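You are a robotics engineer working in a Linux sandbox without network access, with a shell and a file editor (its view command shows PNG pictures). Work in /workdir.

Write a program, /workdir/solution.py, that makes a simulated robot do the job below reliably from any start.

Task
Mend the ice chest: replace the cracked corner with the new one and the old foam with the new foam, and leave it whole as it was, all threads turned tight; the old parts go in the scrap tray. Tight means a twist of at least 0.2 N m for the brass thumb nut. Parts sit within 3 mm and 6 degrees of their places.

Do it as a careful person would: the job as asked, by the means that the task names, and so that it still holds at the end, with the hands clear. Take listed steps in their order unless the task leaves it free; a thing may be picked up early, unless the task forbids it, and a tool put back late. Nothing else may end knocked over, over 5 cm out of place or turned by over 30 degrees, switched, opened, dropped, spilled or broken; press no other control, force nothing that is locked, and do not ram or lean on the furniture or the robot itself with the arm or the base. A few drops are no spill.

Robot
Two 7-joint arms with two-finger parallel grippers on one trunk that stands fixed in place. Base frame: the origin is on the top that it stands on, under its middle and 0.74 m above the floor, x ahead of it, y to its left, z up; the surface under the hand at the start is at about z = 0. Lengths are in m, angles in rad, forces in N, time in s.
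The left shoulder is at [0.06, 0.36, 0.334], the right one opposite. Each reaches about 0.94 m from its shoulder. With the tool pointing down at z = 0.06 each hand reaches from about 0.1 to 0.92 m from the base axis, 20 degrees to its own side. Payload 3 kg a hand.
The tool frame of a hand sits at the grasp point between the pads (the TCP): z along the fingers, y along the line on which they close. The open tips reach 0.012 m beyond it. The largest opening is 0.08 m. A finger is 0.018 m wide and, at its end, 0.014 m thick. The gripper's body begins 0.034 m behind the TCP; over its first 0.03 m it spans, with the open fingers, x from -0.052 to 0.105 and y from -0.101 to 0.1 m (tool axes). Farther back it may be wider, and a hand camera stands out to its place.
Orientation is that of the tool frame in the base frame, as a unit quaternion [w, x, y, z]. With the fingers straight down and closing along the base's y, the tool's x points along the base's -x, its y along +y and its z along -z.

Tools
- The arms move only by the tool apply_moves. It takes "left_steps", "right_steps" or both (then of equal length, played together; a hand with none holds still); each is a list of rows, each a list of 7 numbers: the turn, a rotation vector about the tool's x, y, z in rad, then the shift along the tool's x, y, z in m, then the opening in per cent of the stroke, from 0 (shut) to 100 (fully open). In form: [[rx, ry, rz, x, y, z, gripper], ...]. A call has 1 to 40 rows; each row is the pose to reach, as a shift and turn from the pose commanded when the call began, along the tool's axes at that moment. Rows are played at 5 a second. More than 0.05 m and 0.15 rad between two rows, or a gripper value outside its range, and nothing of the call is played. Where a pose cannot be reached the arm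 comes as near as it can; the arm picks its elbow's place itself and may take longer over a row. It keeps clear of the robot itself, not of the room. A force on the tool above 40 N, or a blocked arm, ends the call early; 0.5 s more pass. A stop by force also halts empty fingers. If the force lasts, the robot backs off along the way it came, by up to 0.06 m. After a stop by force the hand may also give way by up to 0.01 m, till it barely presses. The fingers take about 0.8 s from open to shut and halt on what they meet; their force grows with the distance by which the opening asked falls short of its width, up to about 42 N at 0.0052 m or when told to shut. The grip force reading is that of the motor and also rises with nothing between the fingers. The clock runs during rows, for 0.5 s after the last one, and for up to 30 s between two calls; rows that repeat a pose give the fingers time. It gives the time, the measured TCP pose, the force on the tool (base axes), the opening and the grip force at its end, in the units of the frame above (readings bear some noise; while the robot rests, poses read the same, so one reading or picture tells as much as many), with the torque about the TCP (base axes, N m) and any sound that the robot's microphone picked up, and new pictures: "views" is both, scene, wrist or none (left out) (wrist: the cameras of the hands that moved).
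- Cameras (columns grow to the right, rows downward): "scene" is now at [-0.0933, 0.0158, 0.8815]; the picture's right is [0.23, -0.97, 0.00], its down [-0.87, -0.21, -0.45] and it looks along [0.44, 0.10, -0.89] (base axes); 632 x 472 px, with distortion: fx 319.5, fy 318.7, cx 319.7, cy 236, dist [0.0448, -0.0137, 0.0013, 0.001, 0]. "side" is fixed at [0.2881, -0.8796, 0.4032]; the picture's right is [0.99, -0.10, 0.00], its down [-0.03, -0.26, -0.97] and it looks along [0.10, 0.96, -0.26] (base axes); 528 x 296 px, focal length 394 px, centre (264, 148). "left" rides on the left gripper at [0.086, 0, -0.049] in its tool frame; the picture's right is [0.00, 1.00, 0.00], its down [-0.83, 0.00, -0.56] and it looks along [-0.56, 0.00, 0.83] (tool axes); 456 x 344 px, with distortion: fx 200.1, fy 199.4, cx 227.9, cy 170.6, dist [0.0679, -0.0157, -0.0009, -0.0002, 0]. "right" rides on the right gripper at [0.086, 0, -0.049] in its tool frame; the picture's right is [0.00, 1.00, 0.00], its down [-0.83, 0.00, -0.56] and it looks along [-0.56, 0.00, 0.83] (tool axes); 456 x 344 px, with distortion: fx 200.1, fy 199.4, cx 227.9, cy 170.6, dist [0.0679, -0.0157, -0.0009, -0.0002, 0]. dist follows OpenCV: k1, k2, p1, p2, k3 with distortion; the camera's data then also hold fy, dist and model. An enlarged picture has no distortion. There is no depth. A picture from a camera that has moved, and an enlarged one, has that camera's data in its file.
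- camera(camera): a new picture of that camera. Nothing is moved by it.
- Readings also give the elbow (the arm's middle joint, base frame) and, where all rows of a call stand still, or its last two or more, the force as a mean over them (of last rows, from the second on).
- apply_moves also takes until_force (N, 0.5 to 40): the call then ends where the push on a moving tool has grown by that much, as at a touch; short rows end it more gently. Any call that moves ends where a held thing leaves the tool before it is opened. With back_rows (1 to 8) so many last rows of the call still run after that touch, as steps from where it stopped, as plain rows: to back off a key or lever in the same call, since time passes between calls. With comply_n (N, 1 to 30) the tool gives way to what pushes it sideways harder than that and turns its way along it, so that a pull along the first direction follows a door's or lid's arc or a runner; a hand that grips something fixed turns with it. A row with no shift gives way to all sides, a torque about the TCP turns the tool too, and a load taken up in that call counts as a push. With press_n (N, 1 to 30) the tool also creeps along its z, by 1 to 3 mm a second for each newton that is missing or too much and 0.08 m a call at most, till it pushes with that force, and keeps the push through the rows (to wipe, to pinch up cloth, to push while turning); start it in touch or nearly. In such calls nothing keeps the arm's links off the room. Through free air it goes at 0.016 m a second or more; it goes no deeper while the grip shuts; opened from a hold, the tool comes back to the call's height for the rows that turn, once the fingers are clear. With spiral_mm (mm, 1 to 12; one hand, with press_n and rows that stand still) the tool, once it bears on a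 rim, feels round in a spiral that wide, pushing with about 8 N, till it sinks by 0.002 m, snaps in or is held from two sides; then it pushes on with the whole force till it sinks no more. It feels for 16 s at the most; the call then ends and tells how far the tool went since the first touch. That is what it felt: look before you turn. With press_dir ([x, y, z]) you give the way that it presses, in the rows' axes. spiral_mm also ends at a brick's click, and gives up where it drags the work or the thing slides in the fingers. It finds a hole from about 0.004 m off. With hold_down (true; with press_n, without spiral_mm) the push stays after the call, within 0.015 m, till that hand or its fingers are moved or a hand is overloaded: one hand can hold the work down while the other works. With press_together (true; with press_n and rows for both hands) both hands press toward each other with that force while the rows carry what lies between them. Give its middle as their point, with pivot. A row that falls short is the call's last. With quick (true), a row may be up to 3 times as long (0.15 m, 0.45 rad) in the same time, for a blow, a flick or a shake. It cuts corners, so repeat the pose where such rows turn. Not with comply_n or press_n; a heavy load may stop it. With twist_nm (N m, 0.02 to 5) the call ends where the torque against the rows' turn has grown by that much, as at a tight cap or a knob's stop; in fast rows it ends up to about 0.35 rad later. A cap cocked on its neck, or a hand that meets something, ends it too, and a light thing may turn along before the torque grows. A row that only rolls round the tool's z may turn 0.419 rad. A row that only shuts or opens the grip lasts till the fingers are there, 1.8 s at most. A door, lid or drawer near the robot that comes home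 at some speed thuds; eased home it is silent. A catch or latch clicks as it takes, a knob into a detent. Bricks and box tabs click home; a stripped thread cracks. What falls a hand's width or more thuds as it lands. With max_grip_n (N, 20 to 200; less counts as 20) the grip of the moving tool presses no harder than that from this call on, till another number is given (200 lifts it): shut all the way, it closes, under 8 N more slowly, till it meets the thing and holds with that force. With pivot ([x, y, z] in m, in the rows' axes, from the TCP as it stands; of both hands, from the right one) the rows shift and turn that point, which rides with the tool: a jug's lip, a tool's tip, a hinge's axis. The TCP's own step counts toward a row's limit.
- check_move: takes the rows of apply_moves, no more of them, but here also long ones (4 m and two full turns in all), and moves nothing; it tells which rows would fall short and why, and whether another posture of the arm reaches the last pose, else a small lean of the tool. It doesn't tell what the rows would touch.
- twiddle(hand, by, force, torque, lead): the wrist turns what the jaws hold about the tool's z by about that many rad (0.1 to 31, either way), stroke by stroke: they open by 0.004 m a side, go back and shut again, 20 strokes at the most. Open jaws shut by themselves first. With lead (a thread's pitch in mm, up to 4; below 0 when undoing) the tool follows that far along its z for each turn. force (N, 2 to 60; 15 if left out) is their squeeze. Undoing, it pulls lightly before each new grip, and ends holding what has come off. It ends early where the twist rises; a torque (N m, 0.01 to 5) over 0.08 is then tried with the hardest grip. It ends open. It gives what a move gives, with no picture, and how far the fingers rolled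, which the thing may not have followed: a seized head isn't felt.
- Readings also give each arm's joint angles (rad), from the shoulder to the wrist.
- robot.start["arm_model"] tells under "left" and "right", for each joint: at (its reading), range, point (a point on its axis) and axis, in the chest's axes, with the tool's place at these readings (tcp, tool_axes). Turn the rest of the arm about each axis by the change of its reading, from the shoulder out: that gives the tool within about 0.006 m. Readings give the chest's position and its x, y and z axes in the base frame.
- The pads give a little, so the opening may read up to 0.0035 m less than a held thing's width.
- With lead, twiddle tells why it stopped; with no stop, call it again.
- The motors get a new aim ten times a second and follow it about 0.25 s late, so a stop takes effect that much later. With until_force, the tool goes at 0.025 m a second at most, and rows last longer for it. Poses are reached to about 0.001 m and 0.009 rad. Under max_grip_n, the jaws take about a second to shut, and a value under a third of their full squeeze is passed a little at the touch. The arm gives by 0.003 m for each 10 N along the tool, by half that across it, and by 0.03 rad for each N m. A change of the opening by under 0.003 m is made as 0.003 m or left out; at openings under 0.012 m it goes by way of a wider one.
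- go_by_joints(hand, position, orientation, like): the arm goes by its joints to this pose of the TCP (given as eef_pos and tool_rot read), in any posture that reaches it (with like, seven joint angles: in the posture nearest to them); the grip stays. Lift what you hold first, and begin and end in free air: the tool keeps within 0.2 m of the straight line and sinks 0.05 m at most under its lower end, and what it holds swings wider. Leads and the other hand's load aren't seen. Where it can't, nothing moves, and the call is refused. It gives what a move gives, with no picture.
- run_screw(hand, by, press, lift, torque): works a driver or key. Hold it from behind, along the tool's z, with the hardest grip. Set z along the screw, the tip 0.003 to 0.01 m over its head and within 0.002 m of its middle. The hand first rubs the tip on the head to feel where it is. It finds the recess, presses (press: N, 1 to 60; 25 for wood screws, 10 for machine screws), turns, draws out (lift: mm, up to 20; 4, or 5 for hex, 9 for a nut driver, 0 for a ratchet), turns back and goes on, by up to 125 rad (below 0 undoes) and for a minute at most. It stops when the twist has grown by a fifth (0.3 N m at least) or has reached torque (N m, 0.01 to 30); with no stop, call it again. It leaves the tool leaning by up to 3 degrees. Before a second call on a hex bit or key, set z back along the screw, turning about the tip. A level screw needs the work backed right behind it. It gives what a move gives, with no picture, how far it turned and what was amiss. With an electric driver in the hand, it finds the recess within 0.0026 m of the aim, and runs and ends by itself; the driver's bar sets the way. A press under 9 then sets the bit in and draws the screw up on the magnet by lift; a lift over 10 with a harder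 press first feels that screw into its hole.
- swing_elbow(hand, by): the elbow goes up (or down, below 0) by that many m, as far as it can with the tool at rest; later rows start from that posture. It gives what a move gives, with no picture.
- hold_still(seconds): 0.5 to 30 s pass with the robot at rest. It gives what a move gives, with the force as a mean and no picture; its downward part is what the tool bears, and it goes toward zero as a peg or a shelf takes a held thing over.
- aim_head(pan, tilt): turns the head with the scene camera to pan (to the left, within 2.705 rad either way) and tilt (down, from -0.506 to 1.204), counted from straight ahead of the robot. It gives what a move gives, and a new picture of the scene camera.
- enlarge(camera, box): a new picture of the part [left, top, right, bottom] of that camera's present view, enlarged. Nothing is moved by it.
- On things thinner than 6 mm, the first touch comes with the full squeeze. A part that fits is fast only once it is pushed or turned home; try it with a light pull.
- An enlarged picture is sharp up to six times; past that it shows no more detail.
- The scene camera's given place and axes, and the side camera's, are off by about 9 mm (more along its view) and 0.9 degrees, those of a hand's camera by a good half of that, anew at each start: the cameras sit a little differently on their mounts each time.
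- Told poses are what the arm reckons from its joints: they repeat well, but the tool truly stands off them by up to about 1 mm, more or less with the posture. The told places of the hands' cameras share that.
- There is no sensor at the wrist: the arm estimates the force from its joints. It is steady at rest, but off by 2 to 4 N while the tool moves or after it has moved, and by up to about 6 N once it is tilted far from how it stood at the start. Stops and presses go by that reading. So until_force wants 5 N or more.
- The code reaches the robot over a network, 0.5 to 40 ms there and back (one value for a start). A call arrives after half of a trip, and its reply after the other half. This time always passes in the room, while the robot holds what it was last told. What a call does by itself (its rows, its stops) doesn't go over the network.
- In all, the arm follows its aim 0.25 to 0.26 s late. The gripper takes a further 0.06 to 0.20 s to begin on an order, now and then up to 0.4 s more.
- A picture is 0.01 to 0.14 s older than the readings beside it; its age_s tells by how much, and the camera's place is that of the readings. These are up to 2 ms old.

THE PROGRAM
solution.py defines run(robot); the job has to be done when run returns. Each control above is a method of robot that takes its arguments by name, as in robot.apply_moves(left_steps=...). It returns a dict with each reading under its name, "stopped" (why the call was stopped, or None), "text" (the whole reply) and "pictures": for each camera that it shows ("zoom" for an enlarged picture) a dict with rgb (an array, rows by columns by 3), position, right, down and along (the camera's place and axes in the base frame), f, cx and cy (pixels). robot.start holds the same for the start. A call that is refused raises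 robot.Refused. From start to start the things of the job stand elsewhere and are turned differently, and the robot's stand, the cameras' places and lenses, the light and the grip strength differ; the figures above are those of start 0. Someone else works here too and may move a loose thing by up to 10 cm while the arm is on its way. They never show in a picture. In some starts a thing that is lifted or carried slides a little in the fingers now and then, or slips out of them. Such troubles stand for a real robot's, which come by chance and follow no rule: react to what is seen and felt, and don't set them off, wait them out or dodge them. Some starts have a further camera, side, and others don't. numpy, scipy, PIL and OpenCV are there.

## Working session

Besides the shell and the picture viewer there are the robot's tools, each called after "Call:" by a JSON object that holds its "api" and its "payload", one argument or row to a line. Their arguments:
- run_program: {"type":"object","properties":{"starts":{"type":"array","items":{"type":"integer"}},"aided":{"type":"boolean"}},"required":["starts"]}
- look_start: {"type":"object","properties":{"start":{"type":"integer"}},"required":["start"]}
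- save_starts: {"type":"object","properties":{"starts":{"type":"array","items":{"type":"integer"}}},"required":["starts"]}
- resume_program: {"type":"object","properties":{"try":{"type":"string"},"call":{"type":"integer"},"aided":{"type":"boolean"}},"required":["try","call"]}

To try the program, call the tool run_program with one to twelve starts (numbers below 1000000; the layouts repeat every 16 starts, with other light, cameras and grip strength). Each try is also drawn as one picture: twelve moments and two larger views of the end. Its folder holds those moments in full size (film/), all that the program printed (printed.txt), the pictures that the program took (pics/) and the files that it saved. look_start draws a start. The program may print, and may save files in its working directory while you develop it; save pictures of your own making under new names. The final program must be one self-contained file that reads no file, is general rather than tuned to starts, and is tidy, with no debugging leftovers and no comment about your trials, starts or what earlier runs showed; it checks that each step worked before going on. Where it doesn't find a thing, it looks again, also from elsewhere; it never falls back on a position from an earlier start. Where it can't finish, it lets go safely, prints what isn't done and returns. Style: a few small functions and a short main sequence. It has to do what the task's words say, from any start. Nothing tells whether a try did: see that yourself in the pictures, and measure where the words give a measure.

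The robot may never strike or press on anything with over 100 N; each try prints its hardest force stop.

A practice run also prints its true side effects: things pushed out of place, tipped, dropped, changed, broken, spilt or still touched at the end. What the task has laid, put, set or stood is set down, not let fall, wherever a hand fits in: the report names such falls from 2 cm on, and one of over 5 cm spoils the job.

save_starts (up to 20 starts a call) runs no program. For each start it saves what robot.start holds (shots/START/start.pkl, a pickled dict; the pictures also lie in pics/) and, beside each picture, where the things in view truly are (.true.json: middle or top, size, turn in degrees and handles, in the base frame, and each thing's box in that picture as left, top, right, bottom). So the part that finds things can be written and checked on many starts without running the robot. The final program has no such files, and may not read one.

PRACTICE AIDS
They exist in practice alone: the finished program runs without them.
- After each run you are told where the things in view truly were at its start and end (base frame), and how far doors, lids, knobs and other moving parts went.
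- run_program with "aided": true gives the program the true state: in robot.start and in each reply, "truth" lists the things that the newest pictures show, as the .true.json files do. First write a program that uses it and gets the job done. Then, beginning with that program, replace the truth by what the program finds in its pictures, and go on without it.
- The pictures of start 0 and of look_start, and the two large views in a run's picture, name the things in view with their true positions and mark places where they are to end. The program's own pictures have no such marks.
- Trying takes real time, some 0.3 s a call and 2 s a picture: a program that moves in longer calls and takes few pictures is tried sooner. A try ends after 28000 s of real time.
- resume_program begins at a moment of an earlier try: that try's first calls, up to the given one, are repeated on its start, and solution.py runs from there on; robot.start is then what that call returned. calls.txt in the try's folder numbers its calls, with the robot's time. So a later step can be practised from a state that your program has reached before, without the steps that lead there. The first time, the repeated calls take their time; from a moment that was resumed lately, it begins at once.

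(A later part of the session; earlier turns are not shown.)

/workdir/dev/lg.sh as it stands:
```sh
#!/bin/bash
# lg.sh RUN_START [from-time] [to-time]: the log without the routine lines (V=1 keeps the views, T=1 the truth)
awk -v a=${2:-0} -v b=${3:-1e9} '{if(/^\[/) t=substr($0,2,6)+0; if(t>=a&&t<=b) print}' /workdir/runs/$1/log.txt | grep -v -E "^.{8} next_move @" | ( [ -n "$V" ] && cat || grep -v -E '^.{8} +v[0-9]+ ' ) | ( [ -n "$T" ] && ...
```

```bash
cd /workdir && T=1 V=1 dev/lg.sh 013_start182 615 760 | grep -v -E "truth (short|foam|stand|lid|leaflet|chest leaf|clamp|brass)|low_way|twiddle -31 None|check " | head -70 | cut -c1-190; grep -n "#116\|#138" runs/013_start182/log.txt; sed -n '112,120p;136,142p' runs/013_start182/calls.txt | cut -c1-250; grep -c "left the tool" runs/013_start*/log.txt
```

```text
[ 615.2] truth cracked corner 0.35 0.071 0.152 -44.0 0
[ 615.2] take -> True width 0.0488 at (351.1,50.9,171.3) y136.3 l0.2 
[ 616.9] truth cracked corner 0.444 -0.16 0.042 -40.0 53
[ 616.9] #138 apply_moves STOP row 6: the held thing left the tool [0.3828, 0.0069, 0.2345] [-1.1, 0.0, -0.6]
[ 616.9] truth cracked corner 0.45 -0.173 0.036 -48.0 47
[ 616.9] truth old foam 0.354 0.054 0.144 -46.0 0
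[ 616.9] v50 CORNER cr 0.19 sh 0.44 len 0.089 tint 0.25 (379.9,13.9,214.0) y-64.7 l1.3
[ 616.9] v50 CORNER cr 0.20 sh 0.42 len 0.098 tint 0.26 (380.8,12.6,215.4) y-64.9 l3.1
[ 616.9] v50 CORNER cr 0.21 sh 0.46 len 0.095 tint 0.24 (379.4,16.4,205.7) y-64.5 l17.0
[ 616.9] grip_seen -> width 0.0264 UNSEEN 
[ 620.8] truth cracked corner 0.487 -0.3 0.043 87.0 90
[ 620.8] find !!!! cracked corner [ 0.4481 -0.1564 0.089 ]
[ 620.8] v51 CORNER cr 0.00 sh 0.00 len 0.000 tint 0.00 (352.9,51.3,152.0) y-45.8 l0.0
[ 620.8] v52 CORNER cr 0.13 sh 0.45 len 0.059 tint 0.41 (530.4,-78.8,28.5) y61.2 l90.0
[ 620.8] v53 CORNER cr 0.70 sh 0.70 len 0.212 tint 0.33 (489.8,-287.0,24.5) y86.5 l90.0
[ 620.8] v53 CORNER cr 0.89 sh 0.89 len 0.275 tint 0.34 (487.6,-285.9,27.8) y86.8 l90.4
[ 620.8] v54 CORNER cr 0.30 sh 0.54 len 0.116 tint 0.39 (580.8,-266.0,32.7) y-149.8 l90.0
[ 620.8] v54 CORNER cr 0.53 sh 0.69 len 0.160 tint 0.35 (570.0,-261.3,36.3) y-129.1 l95.6
[ 620.8] v54 CORNER cr 0.62 sh 0.68 len 0.186 tint 0.33 (580.5,-261.0,29.8) y-128.4 l97.3
[ 620.8] v55 CORNER cr 0.19 sh 0.30 len 0.133 tint 0.49 (581.2,-122.7,24.5) y32.7 l90.0
[ 620.8] v55 CORNER cr 0.30 sh 0.37 len 0.164 tint 0.47 (584.6,-120.7,25.3) y26.1 l90.8
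[ 620.8] v55 CORNER cr 0.73 sh 0.99 len 0.152 tint 0.39 (561.8,-110.3,35.0) y-100.1 l80.1
[ 620.8] v56 CORNER cr 0.22 sh 0.57 len 0.079 tint 0.48 (668.8,86.1,24.5) y124.0 l90.0
[ 620.8] v56 CORNER cr 0.57 sh 0.89 len 0.131 tint 0.49 (666.6,76.6,27.8) y127.2 l71.4
[ 620.8] v57 CORNER cr 0.05 sh 0.29 len 0.126 tint 0.03 (380.3,-174.3,24.5) y-179.9 l90.0
[ 620.8] v57 CORNER cr 0.07 sh 0.32 len 0.123 tint 0.05 (380.7,-174.8,26.2) y-174.8 l93.0
[ 620.8] v58 CORNER cr 0.07 sh 0.41 len 0.185 tint 0.02 (380.0,-151.4,25.0) y-90.0 l180.0
[ 620.8] v58 CORNER cr 0.28 sh 0.81 len 0.072 tint 0.26 (330.2,-190.3,39.0) y-89.6 l0.0
[ 620.8] v58 CORNER cr 0.42 sh 0.73 len 0.116 tint 0.27 (330.4,-191.5,42.1) y-89.4 l1.5
[ 620.8] v59 CORNER cr 0.11 sh 0.55 len 0.122 tint 0.04 (365.4,-244.9,32.7) y-58.6 l90.0
[ 620.8] spot -> True cracked corner right (487.6,-285.9,27.8) y86.8 l90.4 cpu29
[ 620.8] put -> None (487.6,-285.9,27.8) y86.8 l90.4 cpu30
[ 620.8] move ==== old foam from (352.9,51.3,116.0) y-45.8 l0.0 | chest: (110.5,-65.5,116.0) y-0.0 l0.0
[ 620.8] plan -> right src (352.9,51.3,165.2) y134.2 l0.0 roll 0.6 dst (468.8,-156.1,53.2) y89.1 l0.0 seat (-50.0,0.0,4.0) y0.0 l0.0 
[ 656.5] v60 FOAM cr 0.91 sh 0.91 len 0.160 tint 0.61 (354.3,53.5,116.0) y-45.8 l0.0
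[ 663.3] truth old foam 0.354 0.053 0.144 -46.0 0
[ 663.3] take -> True width 0.0201 at (354.2,53.8,165.9) y134.2 l0.1 
[ 667.8] truth old foam 0.468 -0.157 0.071 -91.0 0
[ 667.8] v61 FOAM cr 0.94 sh 0.94 len 0.232 tint 0.48 (468.0,-156.2,43.2) y-91.1 l3.2
[ 667.8] grip_seen -> width 0.0201 slid [1. 0.1 0.2] turn [-0. -3.2 0.3] 
[ 667.8] v62 TRAY cr 0.52 sh 0.52 len 0.583 tint 0.29 (464.2,-216.2,0.0) y-93.5 l0.0
[ 667.8] v62 TRAY cr 0.74 sh 0.74 len 0.842 tint 0.31 (465.4,-212.1,-3.0) y-91.9 l0.5
[ 669.2] truth old foam 0.467 -0.162 0.072 -92.0 3
[ 671.9] truth old foam 0.468 -0.163 0.033 -92.0 3
[ 671.9] #162 apply_moves STOP row 10: FORCE [0.4679, -0.1614, 0.0544] [-1.5, -1.8, 1.6]
[ 671.9] lower -> True off [0.5591 0.4808 1.0526] 
[ 673.5] truth old foam 0.468 -0.165 0.032 -92.0 0
[ 674.8] v63 FOAM cr 0.84 sh 0.84 len 0.206 tint 0.52 (467.5,-165.1,5.1) y-91.3 l0.2
[ 674.8] v63 FOAM cr 0.96 sh 0.96 len 0.235 tint 0.52 (467.7,-163.8,3.4) y-92.6 l0.2
[ 674.8] put -> None (467.7,-163.8,3.4) y-92.6 l0.2 
[ 674.8] move ==== new foam from (221.9,-152.3,-12.0) y-89.1 l0.7
[ 674.8] plan -> right src (222.0,-149.6,39.5) y90.9 l14.4 roll -0.1 dst (350.5,53.7,167.5) y134.2 l15.0 seat (110.5,-65.5,116.0) y0.0 l0.0 
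[ 679.5] v64 FOAM cr 0.09 sh 0.22 len 0.053 tint 0.23 (221.4,-148.2,-12.0) y-89.2 l0.7
[ 679.5] v64 FOAM cr 0.09 sh 0.23 len 0.056 tint 0.21 (222.7,-148.8,-6.3) y-88.0 l6.9
[ 679.5] find !!!! new foam [ 0.222 -0.1527 0.016 ]
[ 679.5] v65 FOAM cr 0.00 sh 0.00 len 0.000 tint 0.00 (352.9,51.3,116.0) y-45.8 l0.0
[ 679.5] v66 FOAM cr 0.98 sh 0.98 len 0.239 tint 0.48 (212.6,-151.8,0.0) y89.1 l0.0
[ 679.5] v66 FOAM cr 0.99 sh 0.99 len 0.242 tint 0.48 (212.5,-151.4,-0.6) y89.1 l0.5
[ 679.5] spot -> True new foam right (212.6,-151.8,0.0) y179.1 l0.0 
[ 679.5] take -> False width 0.0531 at (222.5,-141.9,108.9) y90.9 l14.3 
[ 679.5] plan -> right src (212.7,-148.4,51.5) y89.1 l15.0 roll -0.2 dst (350.5,53.7,167.5) y134.2 l15.0 seat (110.5,-65.5,116.0) y-90.0 l0.0 
[ 682.4] v67 FOAM cr 0.98 sh 0.98 len 0.239 tint 0.50 (212.2,-151.7,0.0) y179.7 l0.0
[ 689.2] truth new foam 0.212 -0.152 0.028 -1.0 0
[ 689.2] take -> True width 0.0205 at (212.3,-147.7,51.9) y90.0 l15.0 
[ 693.8] truth new foam 0.353 0.047 0.189 43.0 0
[ 693.8] truth new foam 0.353 0.047 0.189 44.0 0
[ 693.8] v68 FOAM cr 0.92 sh 0.92 len 0.216 tint 0.31 (353.2,47.3,161.9) y-136.0 l1.1
[ 693.8] grip_seen -> width 0.0205 slid [ 2.2 0.2 -0. ] turn [ 0.1 -1. 0.2] 
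[ 693.8] v69 WHOLE cr 0.93 sh 0.93 len 0.964 tint 0.42 (323.9,176.8,0.0) y-45.8 l0.0
[ 693.8] v69 WHOLE cr 0.93 sh 0.93 len 0.977 tint 0.43 (323.3,176.4,-0.1) y-45.8 l0.4
158:[ 570.1]    #116 apply_moves STOP stopped in row 5 (right hand): the held thing left the tool; the commanded pose is now the measured one [0.3749, 0.0251, 0.2353] [-3.3, -0.5, -1.5] []
188:[ 616.9]    #138 apply_moves STOP stopped in row 6 (right hand): the held thing left the tool; the commanded pose is now the measured one [0.3828, 0.0069, 0.2345] [-1.1, 0.0, -0.6] []
112 564.1 s enlarge
113 565.2 s apply_moves
114 567.4 s apply_moves
115 568.7 s apply_moves
116 570.1 s apply_moves
117 570.2 s enlarge
118 574.2 s apply_moves
119 574.3 s enlarge
120 574.4 s enlarge
136 613.7 s apply_moves
137 615.2 s apply_moves
138 616.9 s apply_moves
139 616.9 s enlarge
140 620.8 s apply_moves
141 620.8 s enlarge
142 620.9 s enlarge
runs/013_start176/log.txt:0
runs/013_start177/log.txt:0
runs/013_start178/log.txt:0
runs/013_start179/log.txt:0
runs/013_start180/log.txt:0
runs/013_start181/log.txt:0
runs/013_start182/log.txt:2
runs/013_start183/log.txt:0
runs/013_start184/log.txt:0
runs/013_start185/log.txt:0
runs/013_start186/log.txt:1
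runs/013_start187/log.txt:0
```

```bash
cd /workdir && ls runs | tr '\n' ' '; echo; grep -H "left the tool" runs/*/log.txt | cut -c1-200; echo; for s in $(seq 176 187); do echo -n "$s: "; grep -h "grip_seen" runs/013_start$s/log.txt | sed -E 's/.*slid \[([^]]*)\] turn \[([^]]*)\].*/(\1|\2)/; s/.*UNSEEN.*/UNSEEN/' | python3 -c "
import sys,re
o=[]
for l in sys.stdin:
    if 'UNSEEN' in l: o.append('U'); continue
    a,b=l.strip('()\n').split('|'); a=[float(x) for x in a.split()]; b=[float(x) for x in b.split()]
    o.append(f'{a[0]:.0f},{a[2]:.0f},{b[1]:.0f}d')
print(' '.join(o))"; done
```

```text
002_start0 003_start0 004_start0 005_start0 005_start2 007_start100 007_start101 007_start102 007_start103 007_start104 007_start106 007_start108 007_start109 007_start110 007_start111 007_start112 007_start113 008_start1 008_start10 008_start13 008_start15 008_start4 008_start8 009_start160 009_start161 009_start162 009_start167 010_start160 010_start161 010_start162 010_start167 011_start160 011_start161 011_start162 011_start167 011_start168 011_start173 012_start162 013_start176 013_start177 013_start178 013_start179 013_start180 013_start181 013_start182 013_start183 013_start184 013_start185 013_start186 013_start187 
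runs/010_start160/log.txt:[ 536.1]    #137 apply_moves STOP stopped in row 2 (right hand): the held thing left the tool; the commanded pose is now the measured one [0.3329, 0.1134, 0.1995] [0.0, -0.7,
runs/010_start161/log.txt:[ 570.0]    #145 apply_moves STOP stopped in row 1 (right hand): the held thing left the tool; the commanded pose is now the measured one [0.4194, 0.1693, 0.0499] [0.2, -0.5,
runs/010_start161/log.txt:[ 603.4]    #168 apply_moves STOP stopped in row 3 (right hand): the held thing left the tool; the commanded pose is now the measured one [0.4568, 0.182, 0.1497] [1.2, -1.0, 
runs/010_start162/log.txt:[ 256.6]    #55 apply_moves STOP stopped in row 2 (right hand): the held thing left the tool; the commanded pose is now the measured one [0.3222, 0.039, 0.2242] [0.6, 0.2, 0.
runs/011_start161/log.txt:[ 575.9]    #130 apply_moves STOP stopped in row 2 (right hand): the held thing left the tool; the commanded pose is now the measured one [0.4192, 0.1682, 0.0876] [1.1, -1.3,
runs/011_start161/log.txt:[ 600.4]    #148 apply_moves STOP stopped in row 5 (right hand): the held thing left the tool; the commanded pose is now the measured one [0.2137, -0.2118, 0.1349] [1.1, 0.2,
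runs/011_start162/log.txt:[ 536.0]    #129 apply_moves STOP stopped in row 1 (right hand): the held thing left the tool; the commanded pose is now the measured one [0.2126, -0.0978, 0.05] [0.7, 0.2, 0
runs/011_start168/log.txt:[ 517.4]    #114 apply_moves STOP stopped in row 1 (right hand): the held thing left the tool; the commanded pose is now the measured one [0.1509, 0.0473, 0.1659] [0.7, 0.9, 
runs/011_start168/log.txt:[ 545.0]    #131 apply_moves STOP stopped in row 4 (right hand): the held thing left the tool; the commanded pose is now the measured one [0.1485, 0.0438, 0.2152] [0.5, 1.2, 
runs/011_start173/log.txt:[ 551.2]    #131 apply_moves STOP stopped in row 1 (right hand): the held thing left the tool; the commanded pose is now the measured one [0.1327, -0.1229, 0.0523] [-1.3, -1.
runs/011_start173/log.txt:[ 567.6]    #145 apply_moves STOP stopped in row 1 (right hand): the held thing left the tool; the commanded pose is now the measured one [0.1608, -0.0973, 0.0486] [-0.2, 1.0
runs/012_start162/log.txt:[ 515.7]    #117 apply_moves STOP stopped in row 1 (right hand): the held thing left the tool; the commanded pose is now the measured one [0.3774, -0.0003, 0.1651] [-0.1, 0.3
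runs/012_start162/log.txt:[ 541.9]    #147 apply_moves STOP stopped in row 13 (right hand): the held thing left the tool; the commanded pose is now the measured one [0.4503, -0.1643, 0.1328] [0.3, -0.
runs/012_start162/log.txt:[ 562.2]    #165 apply_moves STOP stopped in row 1 (right hand): the held thing left the tool; the commanded pose is now the measured one [0.2132, -0.0983, 0.0488] [0.4, -1.0
runs/012_start162/log.txt:[ 588.9]    #195 apply_moves STOP stopped in row 3 (right hand): the held thing left the tool; the commanded pose is now the measured one [0.214, -0.0977, 0.1125] [-0.3, -0.6
runs/013_start182/log.txt:[ 570.1]    #116 apply_moves STOP stopped in row 5 (right hand): the held thing left the tool; the commanded pose is now the measured one [0.3749, 0.0251, 0.2353] [-3.3, -0.5
runs/013_start182/log.txt:[ 616.9]    #138 apply_moves STOP stopped in row 6 (right hand): the held thing left the tool; the commanded pose is now the measured one [0.3828, 0.0069, 0.2345] [-1.1, 0.0,
runs/013_start186/log.txt:[ 430.1]    #221 apply_moves STOP stopped in row 3 (right hand): the held thing left the tool; the commanded pose is now the measured one [0.2192, 0.2947, 0.2332] [0.5, 1.0, 

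176: -0,2,0d -0,2,1d 0,-1,-2d 2,0,-0d 2,-1,-2d 0,0,1d 1,2,2d 1,4,-0d 1,1,-1d -0,0,-1d
177: 0,-0,-0d -0,6,-0d 0,0,-1d 1,0,-0d 1,-1,-3d -0,0,-2d -3,2,0d 0,1,-1d -0,-0,-1d -0,-0,0d
178: -2,2,-1d -1,-1,-0d -1,3,-4d
179: -0,1,-0d 0,-1,-0d 0,0,-0d 0,-1,0d -1,0,-2d 1,1,-1d U U U U 0,0,0d -0,2,-4d -1,1,-1d -0,-0,-0d
180: -1,0,-1d -1,-0,-1d 1,-1,1d
181: 0,2,1d 0,1,0d 0,1,0d 1,-1,1d -0,1,-2d 1,-1,-3d -0,1,1d 1,0,-1d -0,0,-0d -1,0,-0d
182: -1,-1,-2d -1,-1,-0d -0,0,0d U U 1,0,-3d 2,-0,-1d -0,1,-0d 1,-1,0d -0,-1,-0d -0,-0,0d
183: 0,1,-0d -0,0,-0d 0,0,-0d 0,1,1d
184: 0,2,-1d -0,-0,-1d 1,-0,0d 0,-1,-0d 0,-0,-1d 1,-0,-2d -1,2,1d 1,-0,0d 0,-0,-0d 0,-1,-0d
185: -1,-0,0d -1,1,-0d U U
186: 0,7,0d 0,-0,0d 0,-0,0d -0,0,-0d
187: U -0,2,1d 0,0,-1d 1,0,1d 1,1,-2d 1,0,0d 0,2,1d 0,-0,-0d -0,0,0d -0,0,0d
```

View /workdir/runs/013_start186/film.png

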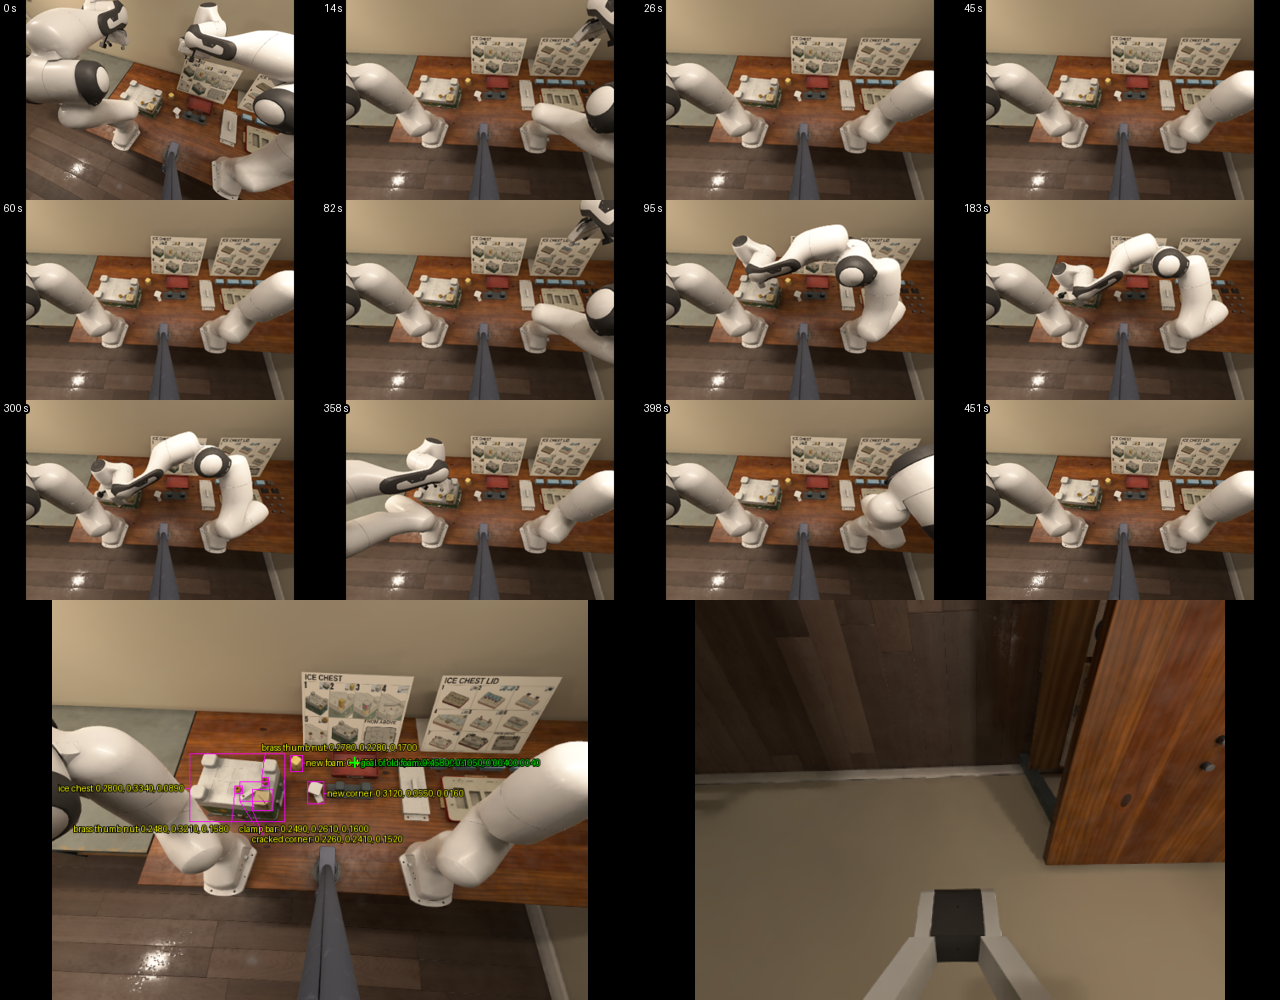

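```bash
cd /workdir && T=1 V=1 dev/lg.sh 013_start179 585 690 | grep -v -E "truth (short|foam|stand|lid|leaflet|chest leaf|clamp|brass|ice)|low_way|twiddle -31 None|check " | head -70 | cut -c1-190; echo; grep -B14 -A8 "above\|40 N" runs/013_start184/log.txt | head -50 | cut -c1-220
```

```text
[ 585.6] v48 FOAM cr 0.16 sh 0.30 len 0.073 tint 0.40 (198.5,-138.9,-12.3) y147.4 l0.7
[ 585.6] v48 FOAM cr 0.41 sh 0.48 len 0.117 tint 0.41 (195.8,-133.0,-6.7) y143.9 l7.8
[ 585.6] find !!!! new foam [ 0.2003 -0.1355 0.0157]
[ 585.6] v49 FOAM cr 0.00 sh 0.00 len 0.000 tint 0.00 (285.1,28.6,116.0) y-72.2 l0.0
[ 585.6] v50 FOAM cr 0.97 sh 0.97 len 0.237 tint 0.59 (191.5,-135.9,0.0) y51.9 l0.0
[ 585.6] spot -> True new foam right (191.5,-135.9,0.0) y141.9 l0.0 
[ 585.6] take -> False width 0.0528 at (190.1,-128.3,108.0) y142.5 l15.3 
[ 585.6] plan -> right src (188.8,-133.8,51.5) y141.9 l15.0 roll 0.6 dst (284.1,31.8,167.5) y107.8 l15.0 seat (110.5,-65.5,116.0) y180.0 l0.0 
[ 588.6] v51 FOAM cr 0.97 sh 0.97 len 0.236 tint 0.56 (191.3,-135.9,0.0) y141.9 l0.0
[ 589.6] truth new foam 0.223 -0.089 0.028 -39.0 0
[ 591.6] truth new foam 0.236 -0.069 0.028 -37.0 0
[ 597.9] take -> False width 0.0533 at (183.0,-129.1,120.1) y142.0 l14.9 
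[ 597.9] plan -> right src (188.7,-133.8,51.5) y141.9 l15.0 roll 0.6 dst (284.1,31.8,167.5) y107.8 l15.0 seat (110.5,-65.5,116.0) y180.0 l0.0 
[ 599.5] v52 FOAM cr 0.02 sh 0.16 len 0.039 tint 0.06 (194.1,-137.1,0.0) y141.4 l0.0
[ 599.5] v52 FOAM cr 0.04 sh 0.21 len 0.051 tint 0.06 (189.8,-132.1,0.3) y143.1 l8.8
[ 599.5] find !!!! new foam [ 0.1913 -0.1359 0.028 ]
[ 599.5] v53 FOAM cr 0.00 sh 0.00 len 0.000 tint 0.00 (285.1,28.6,116.0) y-72.2 l0.0
[ 599.5] v54 FOAM cr 0.55 sh 0.55 len 0.137 tint 0.45 (244.6,-36.6,20.0) y-124.9 l90.0
[ 599.5] v54 FOAM cr 0.56 sh 0.56 len 0.140 tint 0.55 (243.6,-27.0,11.5) y-129.3 l90.8
[ 599.5] v55 FOAM cr 0.91 sh 0.91 len 0.228 tint 0.47 (235.4,-69.7,0.0) y142.8 l0.0
[ 599.5] v55 FOAM cr 0.97 sh 0.97 len 0.244 tint 0.47 (235.3,-68.6,-1.9) y142.9 l0.9
[ 599.5] spot -> True new foam right (235.4,-69.7,0.0) y-37.2 l0.0 
[ 599.5] take -> False width 0.0533 at (182.5,-129.4,120.4) y142.0 l14.9 
[ 599.5] plan -> right src (235.4,-69.7,49.2) y52.8 l0.0 roll -0.9 dst (285.1,28.6,165.2) y107.8 l0.0 seat (110.5,-65.5,116.0) y90.0 l0.0 
[ 608.5] v56 FOAM cr 0.96 sh 0.96 len 0.242 tint 0.55 (235.3,-69.8,0.0) y-37.1 l0.0
[ 614.9] truth new foam 0.236 -0.071 0.028 -37.0 0
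[ 614.9] take -> True width 0.0202 at (236.1,-70.1,50.3) y52.9 l0.1 
[ 618.5] truth new foam 0.284 0.026 0.187 18.0 0
[ 618.5] v57 FOAM cr 0.93 sh 0.93 len 0.229 tint 0.56 (283.5,26.0,159.0) y17.9 l1.3
[ 618.5] grip_seen -> width 0.0202 slid [ 0.8 -0.2 1.1] turn [ 0.2 -1.2 -0. ] 
[ 618.5] v58 WHOLE cr 0.89 sh 0.89 len 1.158 tint 0.48 (313.4,154.0,0.0) y-71.8 l0.0
[ 619.9] truth new foam 0.284 0.026 0.19 18.0 1
[ 622.0] truth new foam 0.285 0.026 0.157 18.0 1
[ 622.9] truth new foam 0.285 0.029 0.157 18.0 1
[ 624.4] truth new foam 0.286 0.029 0.144 18.0 1
[ 624.4] #175 apply_moves STOP row 4: FORCE [0.2856, 0.0301, 0.1665] [0.7, 0.9, 2.0]
[ 624.4] lower -> True off [-0.4267 0.2295 0.257 ] 
[ 625.9] truth new foam 0.286 0.029 0.144 18.0 0
[ 627.2] v59 FOAM cr 0.92 sh 0.92 len 0.183 tint 0.74 (284.7,28.5,116.3) y19.0 l0.4
[ 627.2] put -> None (284.7,28.5,116.3) y19.0 l0.4 | chest: (110.3,-66.4,116.3) y90.9 l0.4 
[ 627.2] move ==== new corner from (332.5,-186.6,39.0) y-89.3 l0.0
[ 627.2] plan -> right src (332.5,-186.6,58.0) y90.7 l0.0 roll 0.2 dst (285.7,28.6,171.0) y108.2 l0.0 seat (110.5,-65.5,152.0) y0.0 l0.0 
[ 630.9] v60 CORNER cr 0.80 sh 0.80 len 0.302 tint 0.68 (329.3,-190.4,39.0) y-89.8 l0.0
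[ 630.9] v60 CORNER cr 0.90 sh 0.90 len 0.337 tint 0.68 (329.2,-191.1,40.3) y-89.8 l0.5
[ 635.4] truth new corner 0.343 -0.176 0.039 -90.0 1
[ 635.4] take -> True width 0.049 at (329.3,-191.2,59.4) y90.2 l0.6 
[ 640.0] truth new corner 0.292 0.043 0.187 -72.0 1
[ 640.0] v61 CORNER cr 0.18 sh 0.37 len 0.100 tint 0.49 (282.8,26.1,204.7) y-72.0 l7.9
[ 640.0] v61 CORNER cr 0.35 sh 0.54 len 0.135 tint 0.51 (286.0,17.8,201.9) y-71.7 l9.5
[ 640.0] v61 CORNER cr 0.36 sh 0.56 len 0.130 tint 0.53 (283.8,22.4,193.7) y-72.2 l6.6
[ 640.0] grip_seen -> width 0.0482 UNSEEN 
[ 640.0] v62 WHOLE cr 0.82 sh 0.82 len 0.848 tint 0.59 (313.7,153.8,0.0) y-71.9 l0.0
[ 640.0] v62 WHOLE cr 0.84 sh 0.84 len 0.859 tint 0.58 (313.2,154.1,-0.2) y-71.9 l0.4
[ 641.8] truth new corner 0.293 0.043 0.187 -72.0 1
[ 643.7] truth new corner 0.293 0.043 0.158 -72.0 1
[ 643.7] truth new foam 0.285 0.028 0.145 18.0 3
[ 644.6] truth new corner 0.293 0.047 0.158 -72.0 1
[ 644.6] truth new foam 0.285 0.029 0.144 18.0 0
[ 645.9] truth new corner 0.295 0.047 0.152 -72.0 0
[ 645.9] #191 apply_moves STOP row 4: FORCE [0.2864, 0.0283, 0.1873] [-0.6, -0.1, 2.7]
[ 645.9] lower -> False off [ 0.1965 0.6811 16.3006] 
[ 647.6] truth new corner 0.291 0.043 0.187 -72.0 1
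[ 647.6] v63 CORNER cr 0.12 sh 0.32 len 0.077 tint 0.47 (281.8,25.7,206.4) y-71.9 l4.6
[ 647.6] v63 CORNER cr 0.39 sh 0.54 len 0.146 tint 0.46 (285.0,17.5,203.0) y-71.6 l11.2
[ 647.6] grip_seen -> width 0.0482 UNSEEN 
[ 647.6] v64 WHOLE cr 0.84 sh 0.84 len 0.861 tint 0.59 (313.1,153.7,0.0) y-71.8 l0.0
[ 651.3] truth new corner 0.292 0.043 0.158 -72.0 0
[ 651.3] truth new foam 0.284 0.028 0.146 18.0 5
[ 652.2] truth new corner 0.294 0.047 0.158 -72.0 0
[ 653.5] truth new corner 0.295 0.048 0.152 -72.0 0

[ 619.8]    truth new foam 0.468 0.027 0.028 149.0 1
[ 619.8] take -> True width 0.0216 at (468.9,26.4,49.8) y59.3 l0.1 
[ 619.8] low_way -> 23 poses, top 0.249 
[ 624.7]    truth new foam 0.202 0.051 0.22 167.0 1
[ 626.4]    truth new foam 0.149 0.036 0.189 172.0 1
[ 626.4]    v51 FOAM cr 0.93 sh 0.93 len 0.227 tint 0.32 (149.6,36.5,161.4) y-8.4 l1.7
[ 626.4] grip_seen -> width 0.0205 slid [ 0.8  0.2 -0.3] turn [ 0.1 -1.5  0.2] 
[ 626.4]    v52 WHOLE cr 0.87 sh 0.87 len 1.050 tint 0.39 (233.0,138.1,0.0) y-97.9 l0.0
[ 626.4]    v52 WHOLE cr 0.87 sh 0.87 len 1.054 tint 0.39 (231.9,137.9,0.6) y-97.8 l0.3
[ 627.9]    truth new foam 0.151 0.035 0.188 172.0 0
[ 630.0]    truth new foam 0.15 0.036 0.156 172.0 0
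[ 630.9]    truth new foam 0.153 0.038 0.156 172.0 0
[ 632.2]    truth new foam 0.153 0.039 0.144 172.0 0
[ 632.2] lower -> True off [-0.5877  0.3483  0.6211] 
[ 633.0]    #157 apply_moves STOP stopped in row 1 (right hand): the force on the tool passed its limit at 40 N (the readings are from after the stop); the commanded pose is now the measured one [0.1532, 0.039, 0.1645] [
[ 634.1]    truth new foam 0.152 0.038 0.144 172.0 0
[ 634.1]    v53 FOAM cr 0.92 sh 0.92 len 0.185 tint 0.58 (152.4,38.0,116.6) y-7.8 l0.3
[ 634.1] put -> None (152.4,38.0,116.6) y-7.8 l0.3 | chest: (110.2,-66.0,116.6) y90.2 l0.3 
[ 634.1] move ==== new corner from (191.7,-176.8,37.7) y115.9 l21.8
[ 634.1] next_move @159
[ 655.7] plan -> left src (192.8,-182.7,59.1) y-152.2 l14.9 roll -0.5 dst (148.5,38.3,173.8) y-7.9 l15.0 seat (110.5,-65.5,152.0) y0.0 l0.0 
[ 674.4] calibrate -> left True [ 1.7453 -0.0729  2.2371] [ 0.3629 -0.4724  0.6299] chest (232.8,139.2,0.0) y-98.1 l0.0 cpu4
[ 683.5]    v54 CORNER cr 0.23 sh 0.36 len 0.132 tint 0.36 (194.9,-176.5,37.7) y119.3 l21.8
--
[ 780.0]    truth new corner 0.167 0.05 0.152 -98.0 0
[ 780.0]    truth brass thumb nut 0.165 0.103 0.176 -109.0 0
[ 780.0] lower -> True off [ 0.1588 -0.2731  0.464 ] 
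[ 781.3]    truth brass thumb nut 0.165 0.103 0.176 -110.0 0
[ 782.6]    v72 NUT cr 0.91 sh 0.91 len 0.144 tint 0.37 (165.1,103.2,170.5) y-95.5 l0.5
[ 782.6]    v72 NUT cr 0.93 sh 0.93 len 0.147 tint 0.37 (165.4,102.6,171.0) y-96.0 l1.1
[ 782.6] put -> None (165.1,103.2,170.5) y-95.5 l0.5 | chest: (43.9,-62.1,170.5) y2.4 l0.5 
[ 782.6] plan -> right src (165.2,103.1,185.0) y114.5 l0.5 roll -0.1 dst (166.1,103.1,184.5) y112.1 l0.0 seat (43.9,-61.1,170.0) y0.0 l0.0 
[ 784.0]    v73 NUT cr 0.90 sh 0.90 len 0.143 tint 0.35 (165.1,102.8,170.5) y-93.3 l0.5
[ 784.0]    v73 NUT cr 0.92 sh 0.92 len 0.145 tint 0.35 (165.4,102.2,171.2) y-93.0 l1.2
[ 852.8]    truth ice chest 0.228 0.138 0.089 -98.0 0
[ 852.8]    truth clamp bar 0.191 0.069 0.16 -53.0 0
[ 852.8]    truth brass thumb nut 0.165 0.103 0.173 -58.0 0
[ 852.8]    truth brass thumb nut 0.259 0.129 0.158 -85.0 0
[ 852.8]    #257 twiddle 31 None 17.977 7 [0.1657, 0.1027, 0.1808] [-0.09, -0.08, 0.1] 0.0376 [] {'stops so far': '1, the hardest at 40 N'}
[ 855.2]    v74 WHOLE cr 0.88 sh 0.88 len 1.699 tint 0.41 (231.5,138.2,0.0) y-98.1 l0.0
[ 855.2]    v75 NUT cr 0.78 sh 0.78 len 0.123 tint 0.34 (166.1,103.2,166.3) y-91.8 l0.5
[ 855.2]    v75 NUT cr 0.83 sh 0.83 len 0.131 tint 0.34 (164.2,103.6,168.8) y-93.3 l2.4
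[ 855.2] move ==== thumb nut from (166.1,103.2,166.3) y-91.8 l0.5 | chest: (43.8,-59.9,166.3) y6.3 l0.5
[ 855.2] plan -> right src (166.1,103.1,180.8) y118.2 l0.5 roll -0.1 dst (164.9,103.3,184.5) y111.9 l0.0 seat (43.9,-61.1,170.0) y0.0 l0.0 
[ 862.2]    v76 NUT cr 0.84 sh 0.84 len 0.133 tint 0.36 (164.4,103.9,166.3) y-89.2 l0.5
[ 862.2]    v76 NUT cr 0.90 sh 0.90 len 0.143 tint 0.38 (165.9,101.9,169.3) y-91.5 l1.9
[ 930.3]    truth brass thumb nut 0.165 0.103 0.17 -15.0 0
[ 930.3]    #268 twiddle 31 None 18.151 7 [0.1656, 0.1028, 0.1772] [-0.08, -0.01, 0.05] 0.038 [] {'stops so far': '1, the hardest at 40 N'}
[ 932.9]    v77 WHOLE cr 0.85 sh 0.85 len 1.520 tint 0.41 (231.8,138.3,0.0) y-98.0 l0.0
[ 932.9]    v78 NUT cr 0.77 sh 0.77 len 0.107 tint 0.32 (166.6,102.7,162.7) y-90.1 l0.5
```

```bash
cd /workdir && for s in 176 177 179 181 184 187; do echo == $s; grep -E "STOP|find !!!!|take -> False|lower -> False|REFUSED|RELAY|loose" runs/013_start$s/log.txt | grep -v "ice chest None" | sed -E 's/stopped in row/row/; s/\(right hand\)//; s/the force on the tool changed by as much as was asked/FORCE/; s/; the commanded pose is now the measured one//' | cut -c1-170; done
```

```text
== 176
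[ 538.2] find !!!! cracked corner [ 0.4463 -0.0645  0.0296]
[ 565.6]    #130 apply_moves STOP row 10 : FORCE; the commanded pose now lies on the row's line, as far along as the tool got [0.4536, -0.1619, 0.0538] [-1.2, 0.5, 1.2] [
== 177
[ 333.6] find !!!! thumb nut [0.2768 0.0361 0.17  ]
[ 630.2] find !!!! new foam [0.4247 0.1736 0.0171]
[ 704.1] find !!!! new corner [ 0.1902 -0.2545 -0.0015]
[ 704.1] take -> False width 0.0621 at (185.7,-234.1,98.6) y95.7 l21.3 cpu4
[ 998.0]    #312 apply_moves STOP row 3 : FORCE; the commanded pose now lies on the row's line, as far along as the tool got [0.2769, 0.035, 0.1843] [-0.1, 0.7, 0.2] []
== 179
[ 547.5]    #120 apply_moves STOP row 10 : FORCE; the commanded pose now lies on the row's line, as far along as the tool got [0.4457, -0.2049, 0.0485] [-0.6, -1.1, 1.6] 
[ 550.1] find !!!! cracked corner [ 0.4652 -0.2053  0.0298]
[ 585.6] find !!!! new foam [ 0.2003 -0.1355  0.0157]
[ 585.6] take -> False width 0.0528 at (190.1,-128.3,108.0) y142.5 l15.3 
[ 597.9] take -> False width 0.0533 at (183.0,-129.1,120.1) y142.0 l14.9 
[ 599.5] find !!!! new foam [ 0.1913 -0.1359  0.028 ]
[ 599.5] take -> False width 0.0533 at (182.5,-129.4,120.4) y142.0 l14.9 
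[ 624.4]    #175 apply_moves STOP row 4 : FORCE; the commanded pose now lies on the row's line, as far along as the tool got [0.2856, 0.0301, 0.1665] [0.7, 0.9, 2.0] []
[ 645.9]    #191 apply_moves STOP row 4 : FORCE; the commanded pose now lies on the row's line, as far along as the tool got [0.2864, 0.0283, 0.1873] [-0.6, -0.1, 2.7] []
[ 645.9] lower -> False off [ 0.1965  0.6811 16.3006] 
[ 653.5]    #198 apply_moves STOP row 4 : FORCE; the commanded pose now lies on the row's line, as far along as the tool got [0.286, 0.029, 0.1875] [-1.4, -0.8, 0.9] []
[ 653.5] lower -> False off [-0.483   0.9478 16.5002] 
[ 661.0]    #205 apply_moves STOP row 4 : FORCE; the commanded pose now lies on the row's line, as far along as the tool got [0.2863, 0.0288, 0.1876] [-1.0, -1.4, 3.0] []
[ 661.0] lower -> False off [-0.0719  0.7218 16.6002] 
[ 668.6]    #212 apply_moves STOP row 4 : FORCE; the commanded pose now lies on the row's line, as far along as the tool got [0.2855, 0.0286, 0.1874] [-0.8, -0.1, 1.0] []
[ 668.6] lower -> False off [-0.236   0.2402 16.4002] 
[ 674.7]    #214 apply_moves STOP row 5 : FORCE; the commanded pose now lies on the row's line, as far along as the tool got [0.3291, -0.191, 0.0744] [0.6, -0.3, 4.1] []
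[ 677.3] find !!!! new corner [ 0.3427 -0.1769  0.0548]
[ 683.2] take -> False width 0.0622 at (329.0,-190.3,128.1) y90.3 l0.3 
[ 945.0]    #314 apply_moves STOP row 2 : FORCE; the commanded pose now lies on the row's line, as far along as the tool got [0.342, 0.0475, 0.1839] [-1.7, -0.2, 1.0] []
== 181
[ 556.5] find !!!! cracked corner [ 0.4594 -0.0701  0.0299]
[ 583.3]    #134 apply_moves STOP row 10 : FORCE; the commanded pose now lies on the row's line, as far along as the tool got [0.4601, -0.1688, 0.0545] [0.0, 0.2, 0.4] []
[ 617.5] take -> False width 0.0625 at (334.1,-92.1,128.2) y90.7 l0.0 
[ 623.9] take -> False width 0.0625 at (330.1,-91.4,129.7) y-180.0 l0.4 
[ 646.8]    #174 apply_moves STOP row 6 : FORCE; the commanded pose now lies on the row's line, as far along as the tool got [0.2608, 0.0925, 0.1724] [-0.7, 0.5, 0.4] []
== 184
[ 536.5]    #93 apply_moves STOP row 6 : FORCE; the commanded pose now lies on the row's line, as far along as the tool got [0.2609, 0.1291, 0.1667] [1.8, 0.1, 2.9] []
[ 577.6] find !!!! cracked corner [ 0.4615 -0.1682  0.0306]
[ 605.3]    #139 apply_moves STOP row 9 : FORCE; the commanded pose now lies on the row's line, as far along as the tool got [0.463, -0.2665, 0.0534] [-0.3, -0.8, 3.5] []
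[ 633.0]    #157 apply_moves STOP row 1 : the force on the tool passed its limit at 40 N (the readings are from after the stop) [0.1532, 0.039, 0.1645] [-0.1, 0.7, 0.7] [
[ 683.5] find !!!! new corner [ 0.1858 -0.1939  0.0299]
[ 723.4]    #206 apply_moves STOP row 6 (left hand): FORCE; the commanded pose now lies on the row's line, as far along as the tool got [0.145, 0.0391, 0.1771] [0.8, -0.3
[ 980.2]    #295 apply_moves STOP row 3 : FORCE; the commanded pose now lies on the row's line, as far along as the tool got [0.2183, 0.0329, 0.1841] [0.8, 1.8, 0.9] []
== 187
[ 112.8] find !!!! thumb nut [0.307  0.1252 0.17  ]
[ 320.1] find !!!! thumb nut [0.3931 0.1138 0.17  ]
[ 556.6] find !!!! cracked corner [ 0.4605 -0.1698  0.0299]
[ 584.1]    #141 apply_moves STOP row 10 : FORCE; the commanded pose now lies on the row's line, as far along as the tool got [0.4617, -0.2695, 0.0546] [-0.6, -0.8, 2.1] 
[ 618.9] find !!!! new corner [ 0.3376 -0.1776  0.0527]
[ 639.5]    #177 apply_moves STOP row 6 : FORCE; the commanded pose now lies on the row's line, as far along as the tool got [0.3427, 0.0661, 0.1739] [0.2, -1.8, 2.5] []
[ 926.2] find !!!! thumb nut [0.3033 0.1192 0.1688]
```

```bash
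cd /workdir && V=1 dev/lg.sh 013_start177 333 334 | cut -c1-150; echo; V=1 dev/lg.sh 013_start187 112 113 | cut -c1-150;  V=1 dev/lg.sh 013_start187 320 321 | cut -c1-150; V=1 dev/lg.sh 013_start187 926 927 | cut -c1-150; echo; V=1 T=1 dev/lg.sh 013_start181 612 640 | grep -v -E "truth (short|foam|stand|lid|leaflet|chest leaf|clamp|brass|ice)" | cut -c1-150; echo;  V=1 dev/lg.sh 013_start176 538 539 | cut -c1-150
```

```text
[ 333.6] v29 NUT cr 0.35 sh 0.93 len 0.147 tint 0.05 (276.3,35.9,164.0) y-59.9 l0.0
[ 333.6] v29 NUT cr 0.37 sh 0.94 len 0.149 tint 0.05 (276.3,35.4,164.8) y-59.8 l0.7
[ 333.6] find !!!! thumb nut [0.2768 0.0361 0.17 ]
[ 333.6] v30 WHOLE cr 0.88 sh 0.88 len 1.731 tint 0.58 (221.9,126.3,0.0) y-59.4 l0.0
[ 333.6] v31 NUT cr 0.00 sh 0.26 len 0.042 tint 0.00 (188.0,58.6,170.0) y-60.9 l0.0
[ 333.6] v32 NUT cr 0.00 sh 0.28 len 0.045 tint 0.00 (191.2,55.0,164.0) y-60.5 l0.0
[ 333.6] v33 NUT cr 0.36 sh 0.77 len 0.122 tint 0.06 (276.6,32.0,170.0) y-56.4 l0.0
[ 333.6] v34 NUT cr 0.35 sh 0.93 len 0.148 tint 0.05 (276.3,35.9,164.0) y-59.8 l0.0
[ 333.6] v34 NUT cr 0.36 sh 0.94 len 0.149 tint 0.05 (276.2,35.3,164.9) y-60.2 l0.8
[ 333.6] v35 NUT cr 0.02 sh 0.72 len 0.070 tint 0.00 (276.5,42.9,152.0) y-90.3 l0.0
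[ 333.6] v35 NUT cr 0.05 sh 0.91 len 0.117 tint 0.01 (276.1,38.4,160.6) y-89.9 l3.3
[ 333.6] v36 NUT cr 0.90 sh 0.90 len 0.065 tint 0.46 (198.7,107.2,152.0) y160.1 l0.0
[ 333.6] v37 NUT cr 0.32 sh 0.41 len 0.064 tint 0.10 (567.8,38.7,12.0) y-79.6 l90.0
[ 333.6] v37 NUT cr 0.60 sh 0.71 len 0.115 tint 0.10 (568.2,38.9,11.6) y-78.9 l95.8
[ 333.6] v38 NUT cr 0.22 sh 0.28 len 0.046 tint 0.18 (543.3,160.2,12.0) y-92.1 l90.0
[ 333.6] v38 NUT cr 0.27 sh 0.31 len 0.051 tint 0.18 (539.8,157.1,15.5) y-92.5 l84.9
[ 333.6] v39 NUT cr 0.26 sh 0.31 len 0.050 tint 0.15 (542.7,131.6,12.0) y87.7 l90.0
[ 333.6] spot -> False thumb nut right None cpu6

[ 112.8] v24 NUT cr 0.52 sh 0.95 len 0.150 tint 0.07 (306.9,124.4,164.0) y-51.4 l0.0
[ 112.8] find !!!! thumb nut [0.307 0.1252 0.17 ]
[ 112.8] v25 WHOLE cr 0.88 sh 0.88 len 1.577 tint 0.52 (325.6,196.8,0.0) y-50.2 l0.0
[ 112.8] v25 WHOLE cr 0.89 sh 0.89 len 1.594 tint 0.52 (325.4,196.5,-0.5) y-50.2 l0.3
[ 112.8] v26 NUT cr 0.59 sh 0.72 len 0.115 tint 0.10 (307.6,119.9,170.0) y-41.0 l0.0
[ 112.8] v26 NUT cr 0.73 sh 0.95 len 0.150 tint 0.09 (307.1,124.3,164.0) y-50.9 l0.4
[ 112.8] spot -> True thumb nut right (307.1,124.3,164.0) y-50.9 l0.4 
[ 320.1] v30 NUT cr 0.64 sh 0.94 len 0.148 tint 0.08 (393.0,114.5,164.0) y-51.3 l0.0
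[ 320.1] v30 NUT cr 0.66 sh 0.95 len 0.150 tint 0.08 (393.0,114.0,164.6) y-51.6 l0.2
[ 320.1] find !!!! thumb nut [0.3931 0.1138 0.17 ]
[ 320.1] v31 WHOLE cr 0.88 sh 0.88 len 1.760 tint 0.53 (325.2,195.3,0.0) y-50.6 l0.0
[ 320.1] v32 NUT cr 0.00 sh 0.26 len 0.042 tint 0.00 (301.8,121.9,170.0) y-52.4 l0.0
[ 320.1] v33 NUT cr 0.00 sh 0.28 len 0.044 tint 0.00 (304.6,119.0,164.0) y-50.3 l0.0
[ 320.1] v34 NUT cr 0.61 sh 0.74 len 0.117 tint 0.10 (393.6,110.0,170.0) y-41.7 l0.0
[ 320.1] v34 NUT cr 0.74 sh 0.95 len 0.150 tint 0.09 (393.0,114.0,164.7) y-51.9 l0.1
[ 320.1] spot -> True thumb nut right (393.0,114.0,164.7) y-51.9 l0.1 
[ 926.2] v79 NUT cr 0.53 sh 0.95 len 0.134 tint 0.07 (302.3,120.7,162.8) y-55.8 l0.3
[ 926.2] v79 NUT cr 0.68 sh 0.97 len 0.140 tint 0.08 (302.4,119.9,163.9) y-55.8 l0.4
[ 926.2] find !!!! thumb nut [0.3033 0.1192 0.1688]
[ 926.2] v80 WHOLE cr 0.85 sh 0.85 len 1.715 tint 0.61 (323.2,190.8,0.0) y-51.5 l0.0
[ 926.2] v81 NUT cr 0.55 sh 0.72 len 0.113 tint 0.09 (302.5,115.3,170.0) y-46.5 l0.0
[ 926.2] v81 NUT cr 0.73 sh 0.95 len 0.147 tint 0.09 (302.4,119.5,164.4) y-53.2 l0.6
[ 926.2] spot -> True thumb nut right (302.4,119.5,164.4) y-53.2 l0.6 

[ 613.1] v50 FOAM cr 0.91 sh 0.91 len 0.154 tint 0.63 (262.2,93.4,116.6) y154.6 l0.2
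[ 613.1] v50 FOAM cr 0.92 sh 0.92 len 0.151 tint 0.64 (263.6,93.2,116.4) y154.9 l2.2
[ 613.1] put -> None (262.2,93.4,116.6) y154.6 l0.2 | chest: (109.5,-65.5,116.6) y-90.3 l0.2 
[ 613.1] move ==== new corner from (333.6,-91.6,39.0) y-89.1 l0.0
[ 613.1] plan -> right src (333.6,-91.6,58.0) y90.9 l0.0 roll 0.0 dst (261.8,92.6,171.0) y64.9 l0.0 seat (110.5,-65.5,152.0) y0.0 l0.0 
[ 617.5] v51 CORNER cr 0.82 sh 0.82 len 0.311 tint 0.62 (329.2,-90.2,39.0) y-89.8 l0.0
[ 617.5] v51 CORNER cr 0.90 sh 0.90 len 0.341 tint 0.62 (329.1,-90.9,40.3) y-89.9 l0.4
[ 617.5] take -> False width 0.0625 at (334.1,-92.1,128.2) y90.7 l0.0 
[ 617.5] plan -> right src (329.2,-91.0,59.3) y-179.9 l0.4 roll 1.6 dst (261.8,92.6,171.0) y154.9 l0.0 seat (110.5,-65.5,152.0) y0.0 l0.0 
[ 623.9] v52 CORNER cr 0.86 sh 0.86 len 0.352 tint 0.45 (330.2,-90.5,40.3) y-90.3 l0.4
[ 623.9] v52 CORNER cr 0.87 sh 0.87 len 0.357 tint 0.45 (330.3,-90.6,40.6) y-90.0 l1.0
[ 623.9] take -> False width 0.0625 at (330.1,-91.4,129.7) y-180.0 l0.4 
[ 623.9] plan -> right src (330.4,-90.6,59.3) y89.7 l0.4 roll -0.0 dst (261.8,92.6,171.0) y64.9 l0.0 seat (110.5,-65.5,152.0) y0.0 l0.0 
[ 630.3] v53 CORNER cr 0.89 sh 0.89 len 0.335 tint 0.72 (329.2,-90.8,40.3) y-90.0 l0.4
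[ 630.3] v53 CORNER cr 0.90 sh 0.90 len 0.338 tint 0.72 (329.2,-91.1,40.6) y-90.1 l0.5
[ 635.3] truth new corner 0.343 -0.076 0.039 -90.0 0
[ 635.3] take -> True width 0.0486 at (329.1,-91.0,59.5) y90.0 l0.7 
[ 635.3] low_way -> 16 poses, top 0.238 

[ 538.2] v33 CORNER cr 0.12 sh 0.26 len 0.097 tint 0.35 (423.9,-65.9,30.1) y-130.4 l0.2
[ 538.2] find !!!! cracked corner [ 0.4463 -0.0645 0.0296]
[ 538.2] v34 CORNER cr 0.00 sh 0.00 len 0.000 tint 0.00 (329.0,114.4,152.0) y-95.6 l0.0
[ 538.2] v35 CORNER cr 0.81 sh 0.81 len 0.271 tint 0.51 (440.7,-63.1,28.0) y-132.6 l22.5
[ 538.2] v35 CORNER cr 0.91 sh 0.91 len 0.304 tint 0.51 (439.9,-63.7,29.6) y-132.8 l22.3
[ 538.2] v36 CORNER cr 0.31 sh 0.47 len 0.134 tint 0.48 (442.9,-62.7,24.0) y-132.9 l22.5
[ 538.2] v36 CORNER cr 0.91 sh 0.91 len 0.306 tint 0.47 (440.1,-63.5,29.2) y-132.7 l22.3
[ 538.2] spot -> True cracked corner right (440.1,-63.5,29.2) y-132.7 l22.3 cpu7
[ 538.2] put -> None (440.1,-63.5,29.2) y-132.7 l22.3 cpu8
[ 538.2] move ==== old foam from (329.0,114.4,116.0) y-95.6 l0.0 | chest: (110.5,-65.5,116.0) y-0.0 l0.0
[ 538.2] plan -> right src (329.0,114.4,165.2) y84.4 l0.0 roll -0.4 dst (451.5,-163.7,53.2) y93.1 l0.0 seat (50.0,0.0,4.0) y0.0 l0.0 
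```

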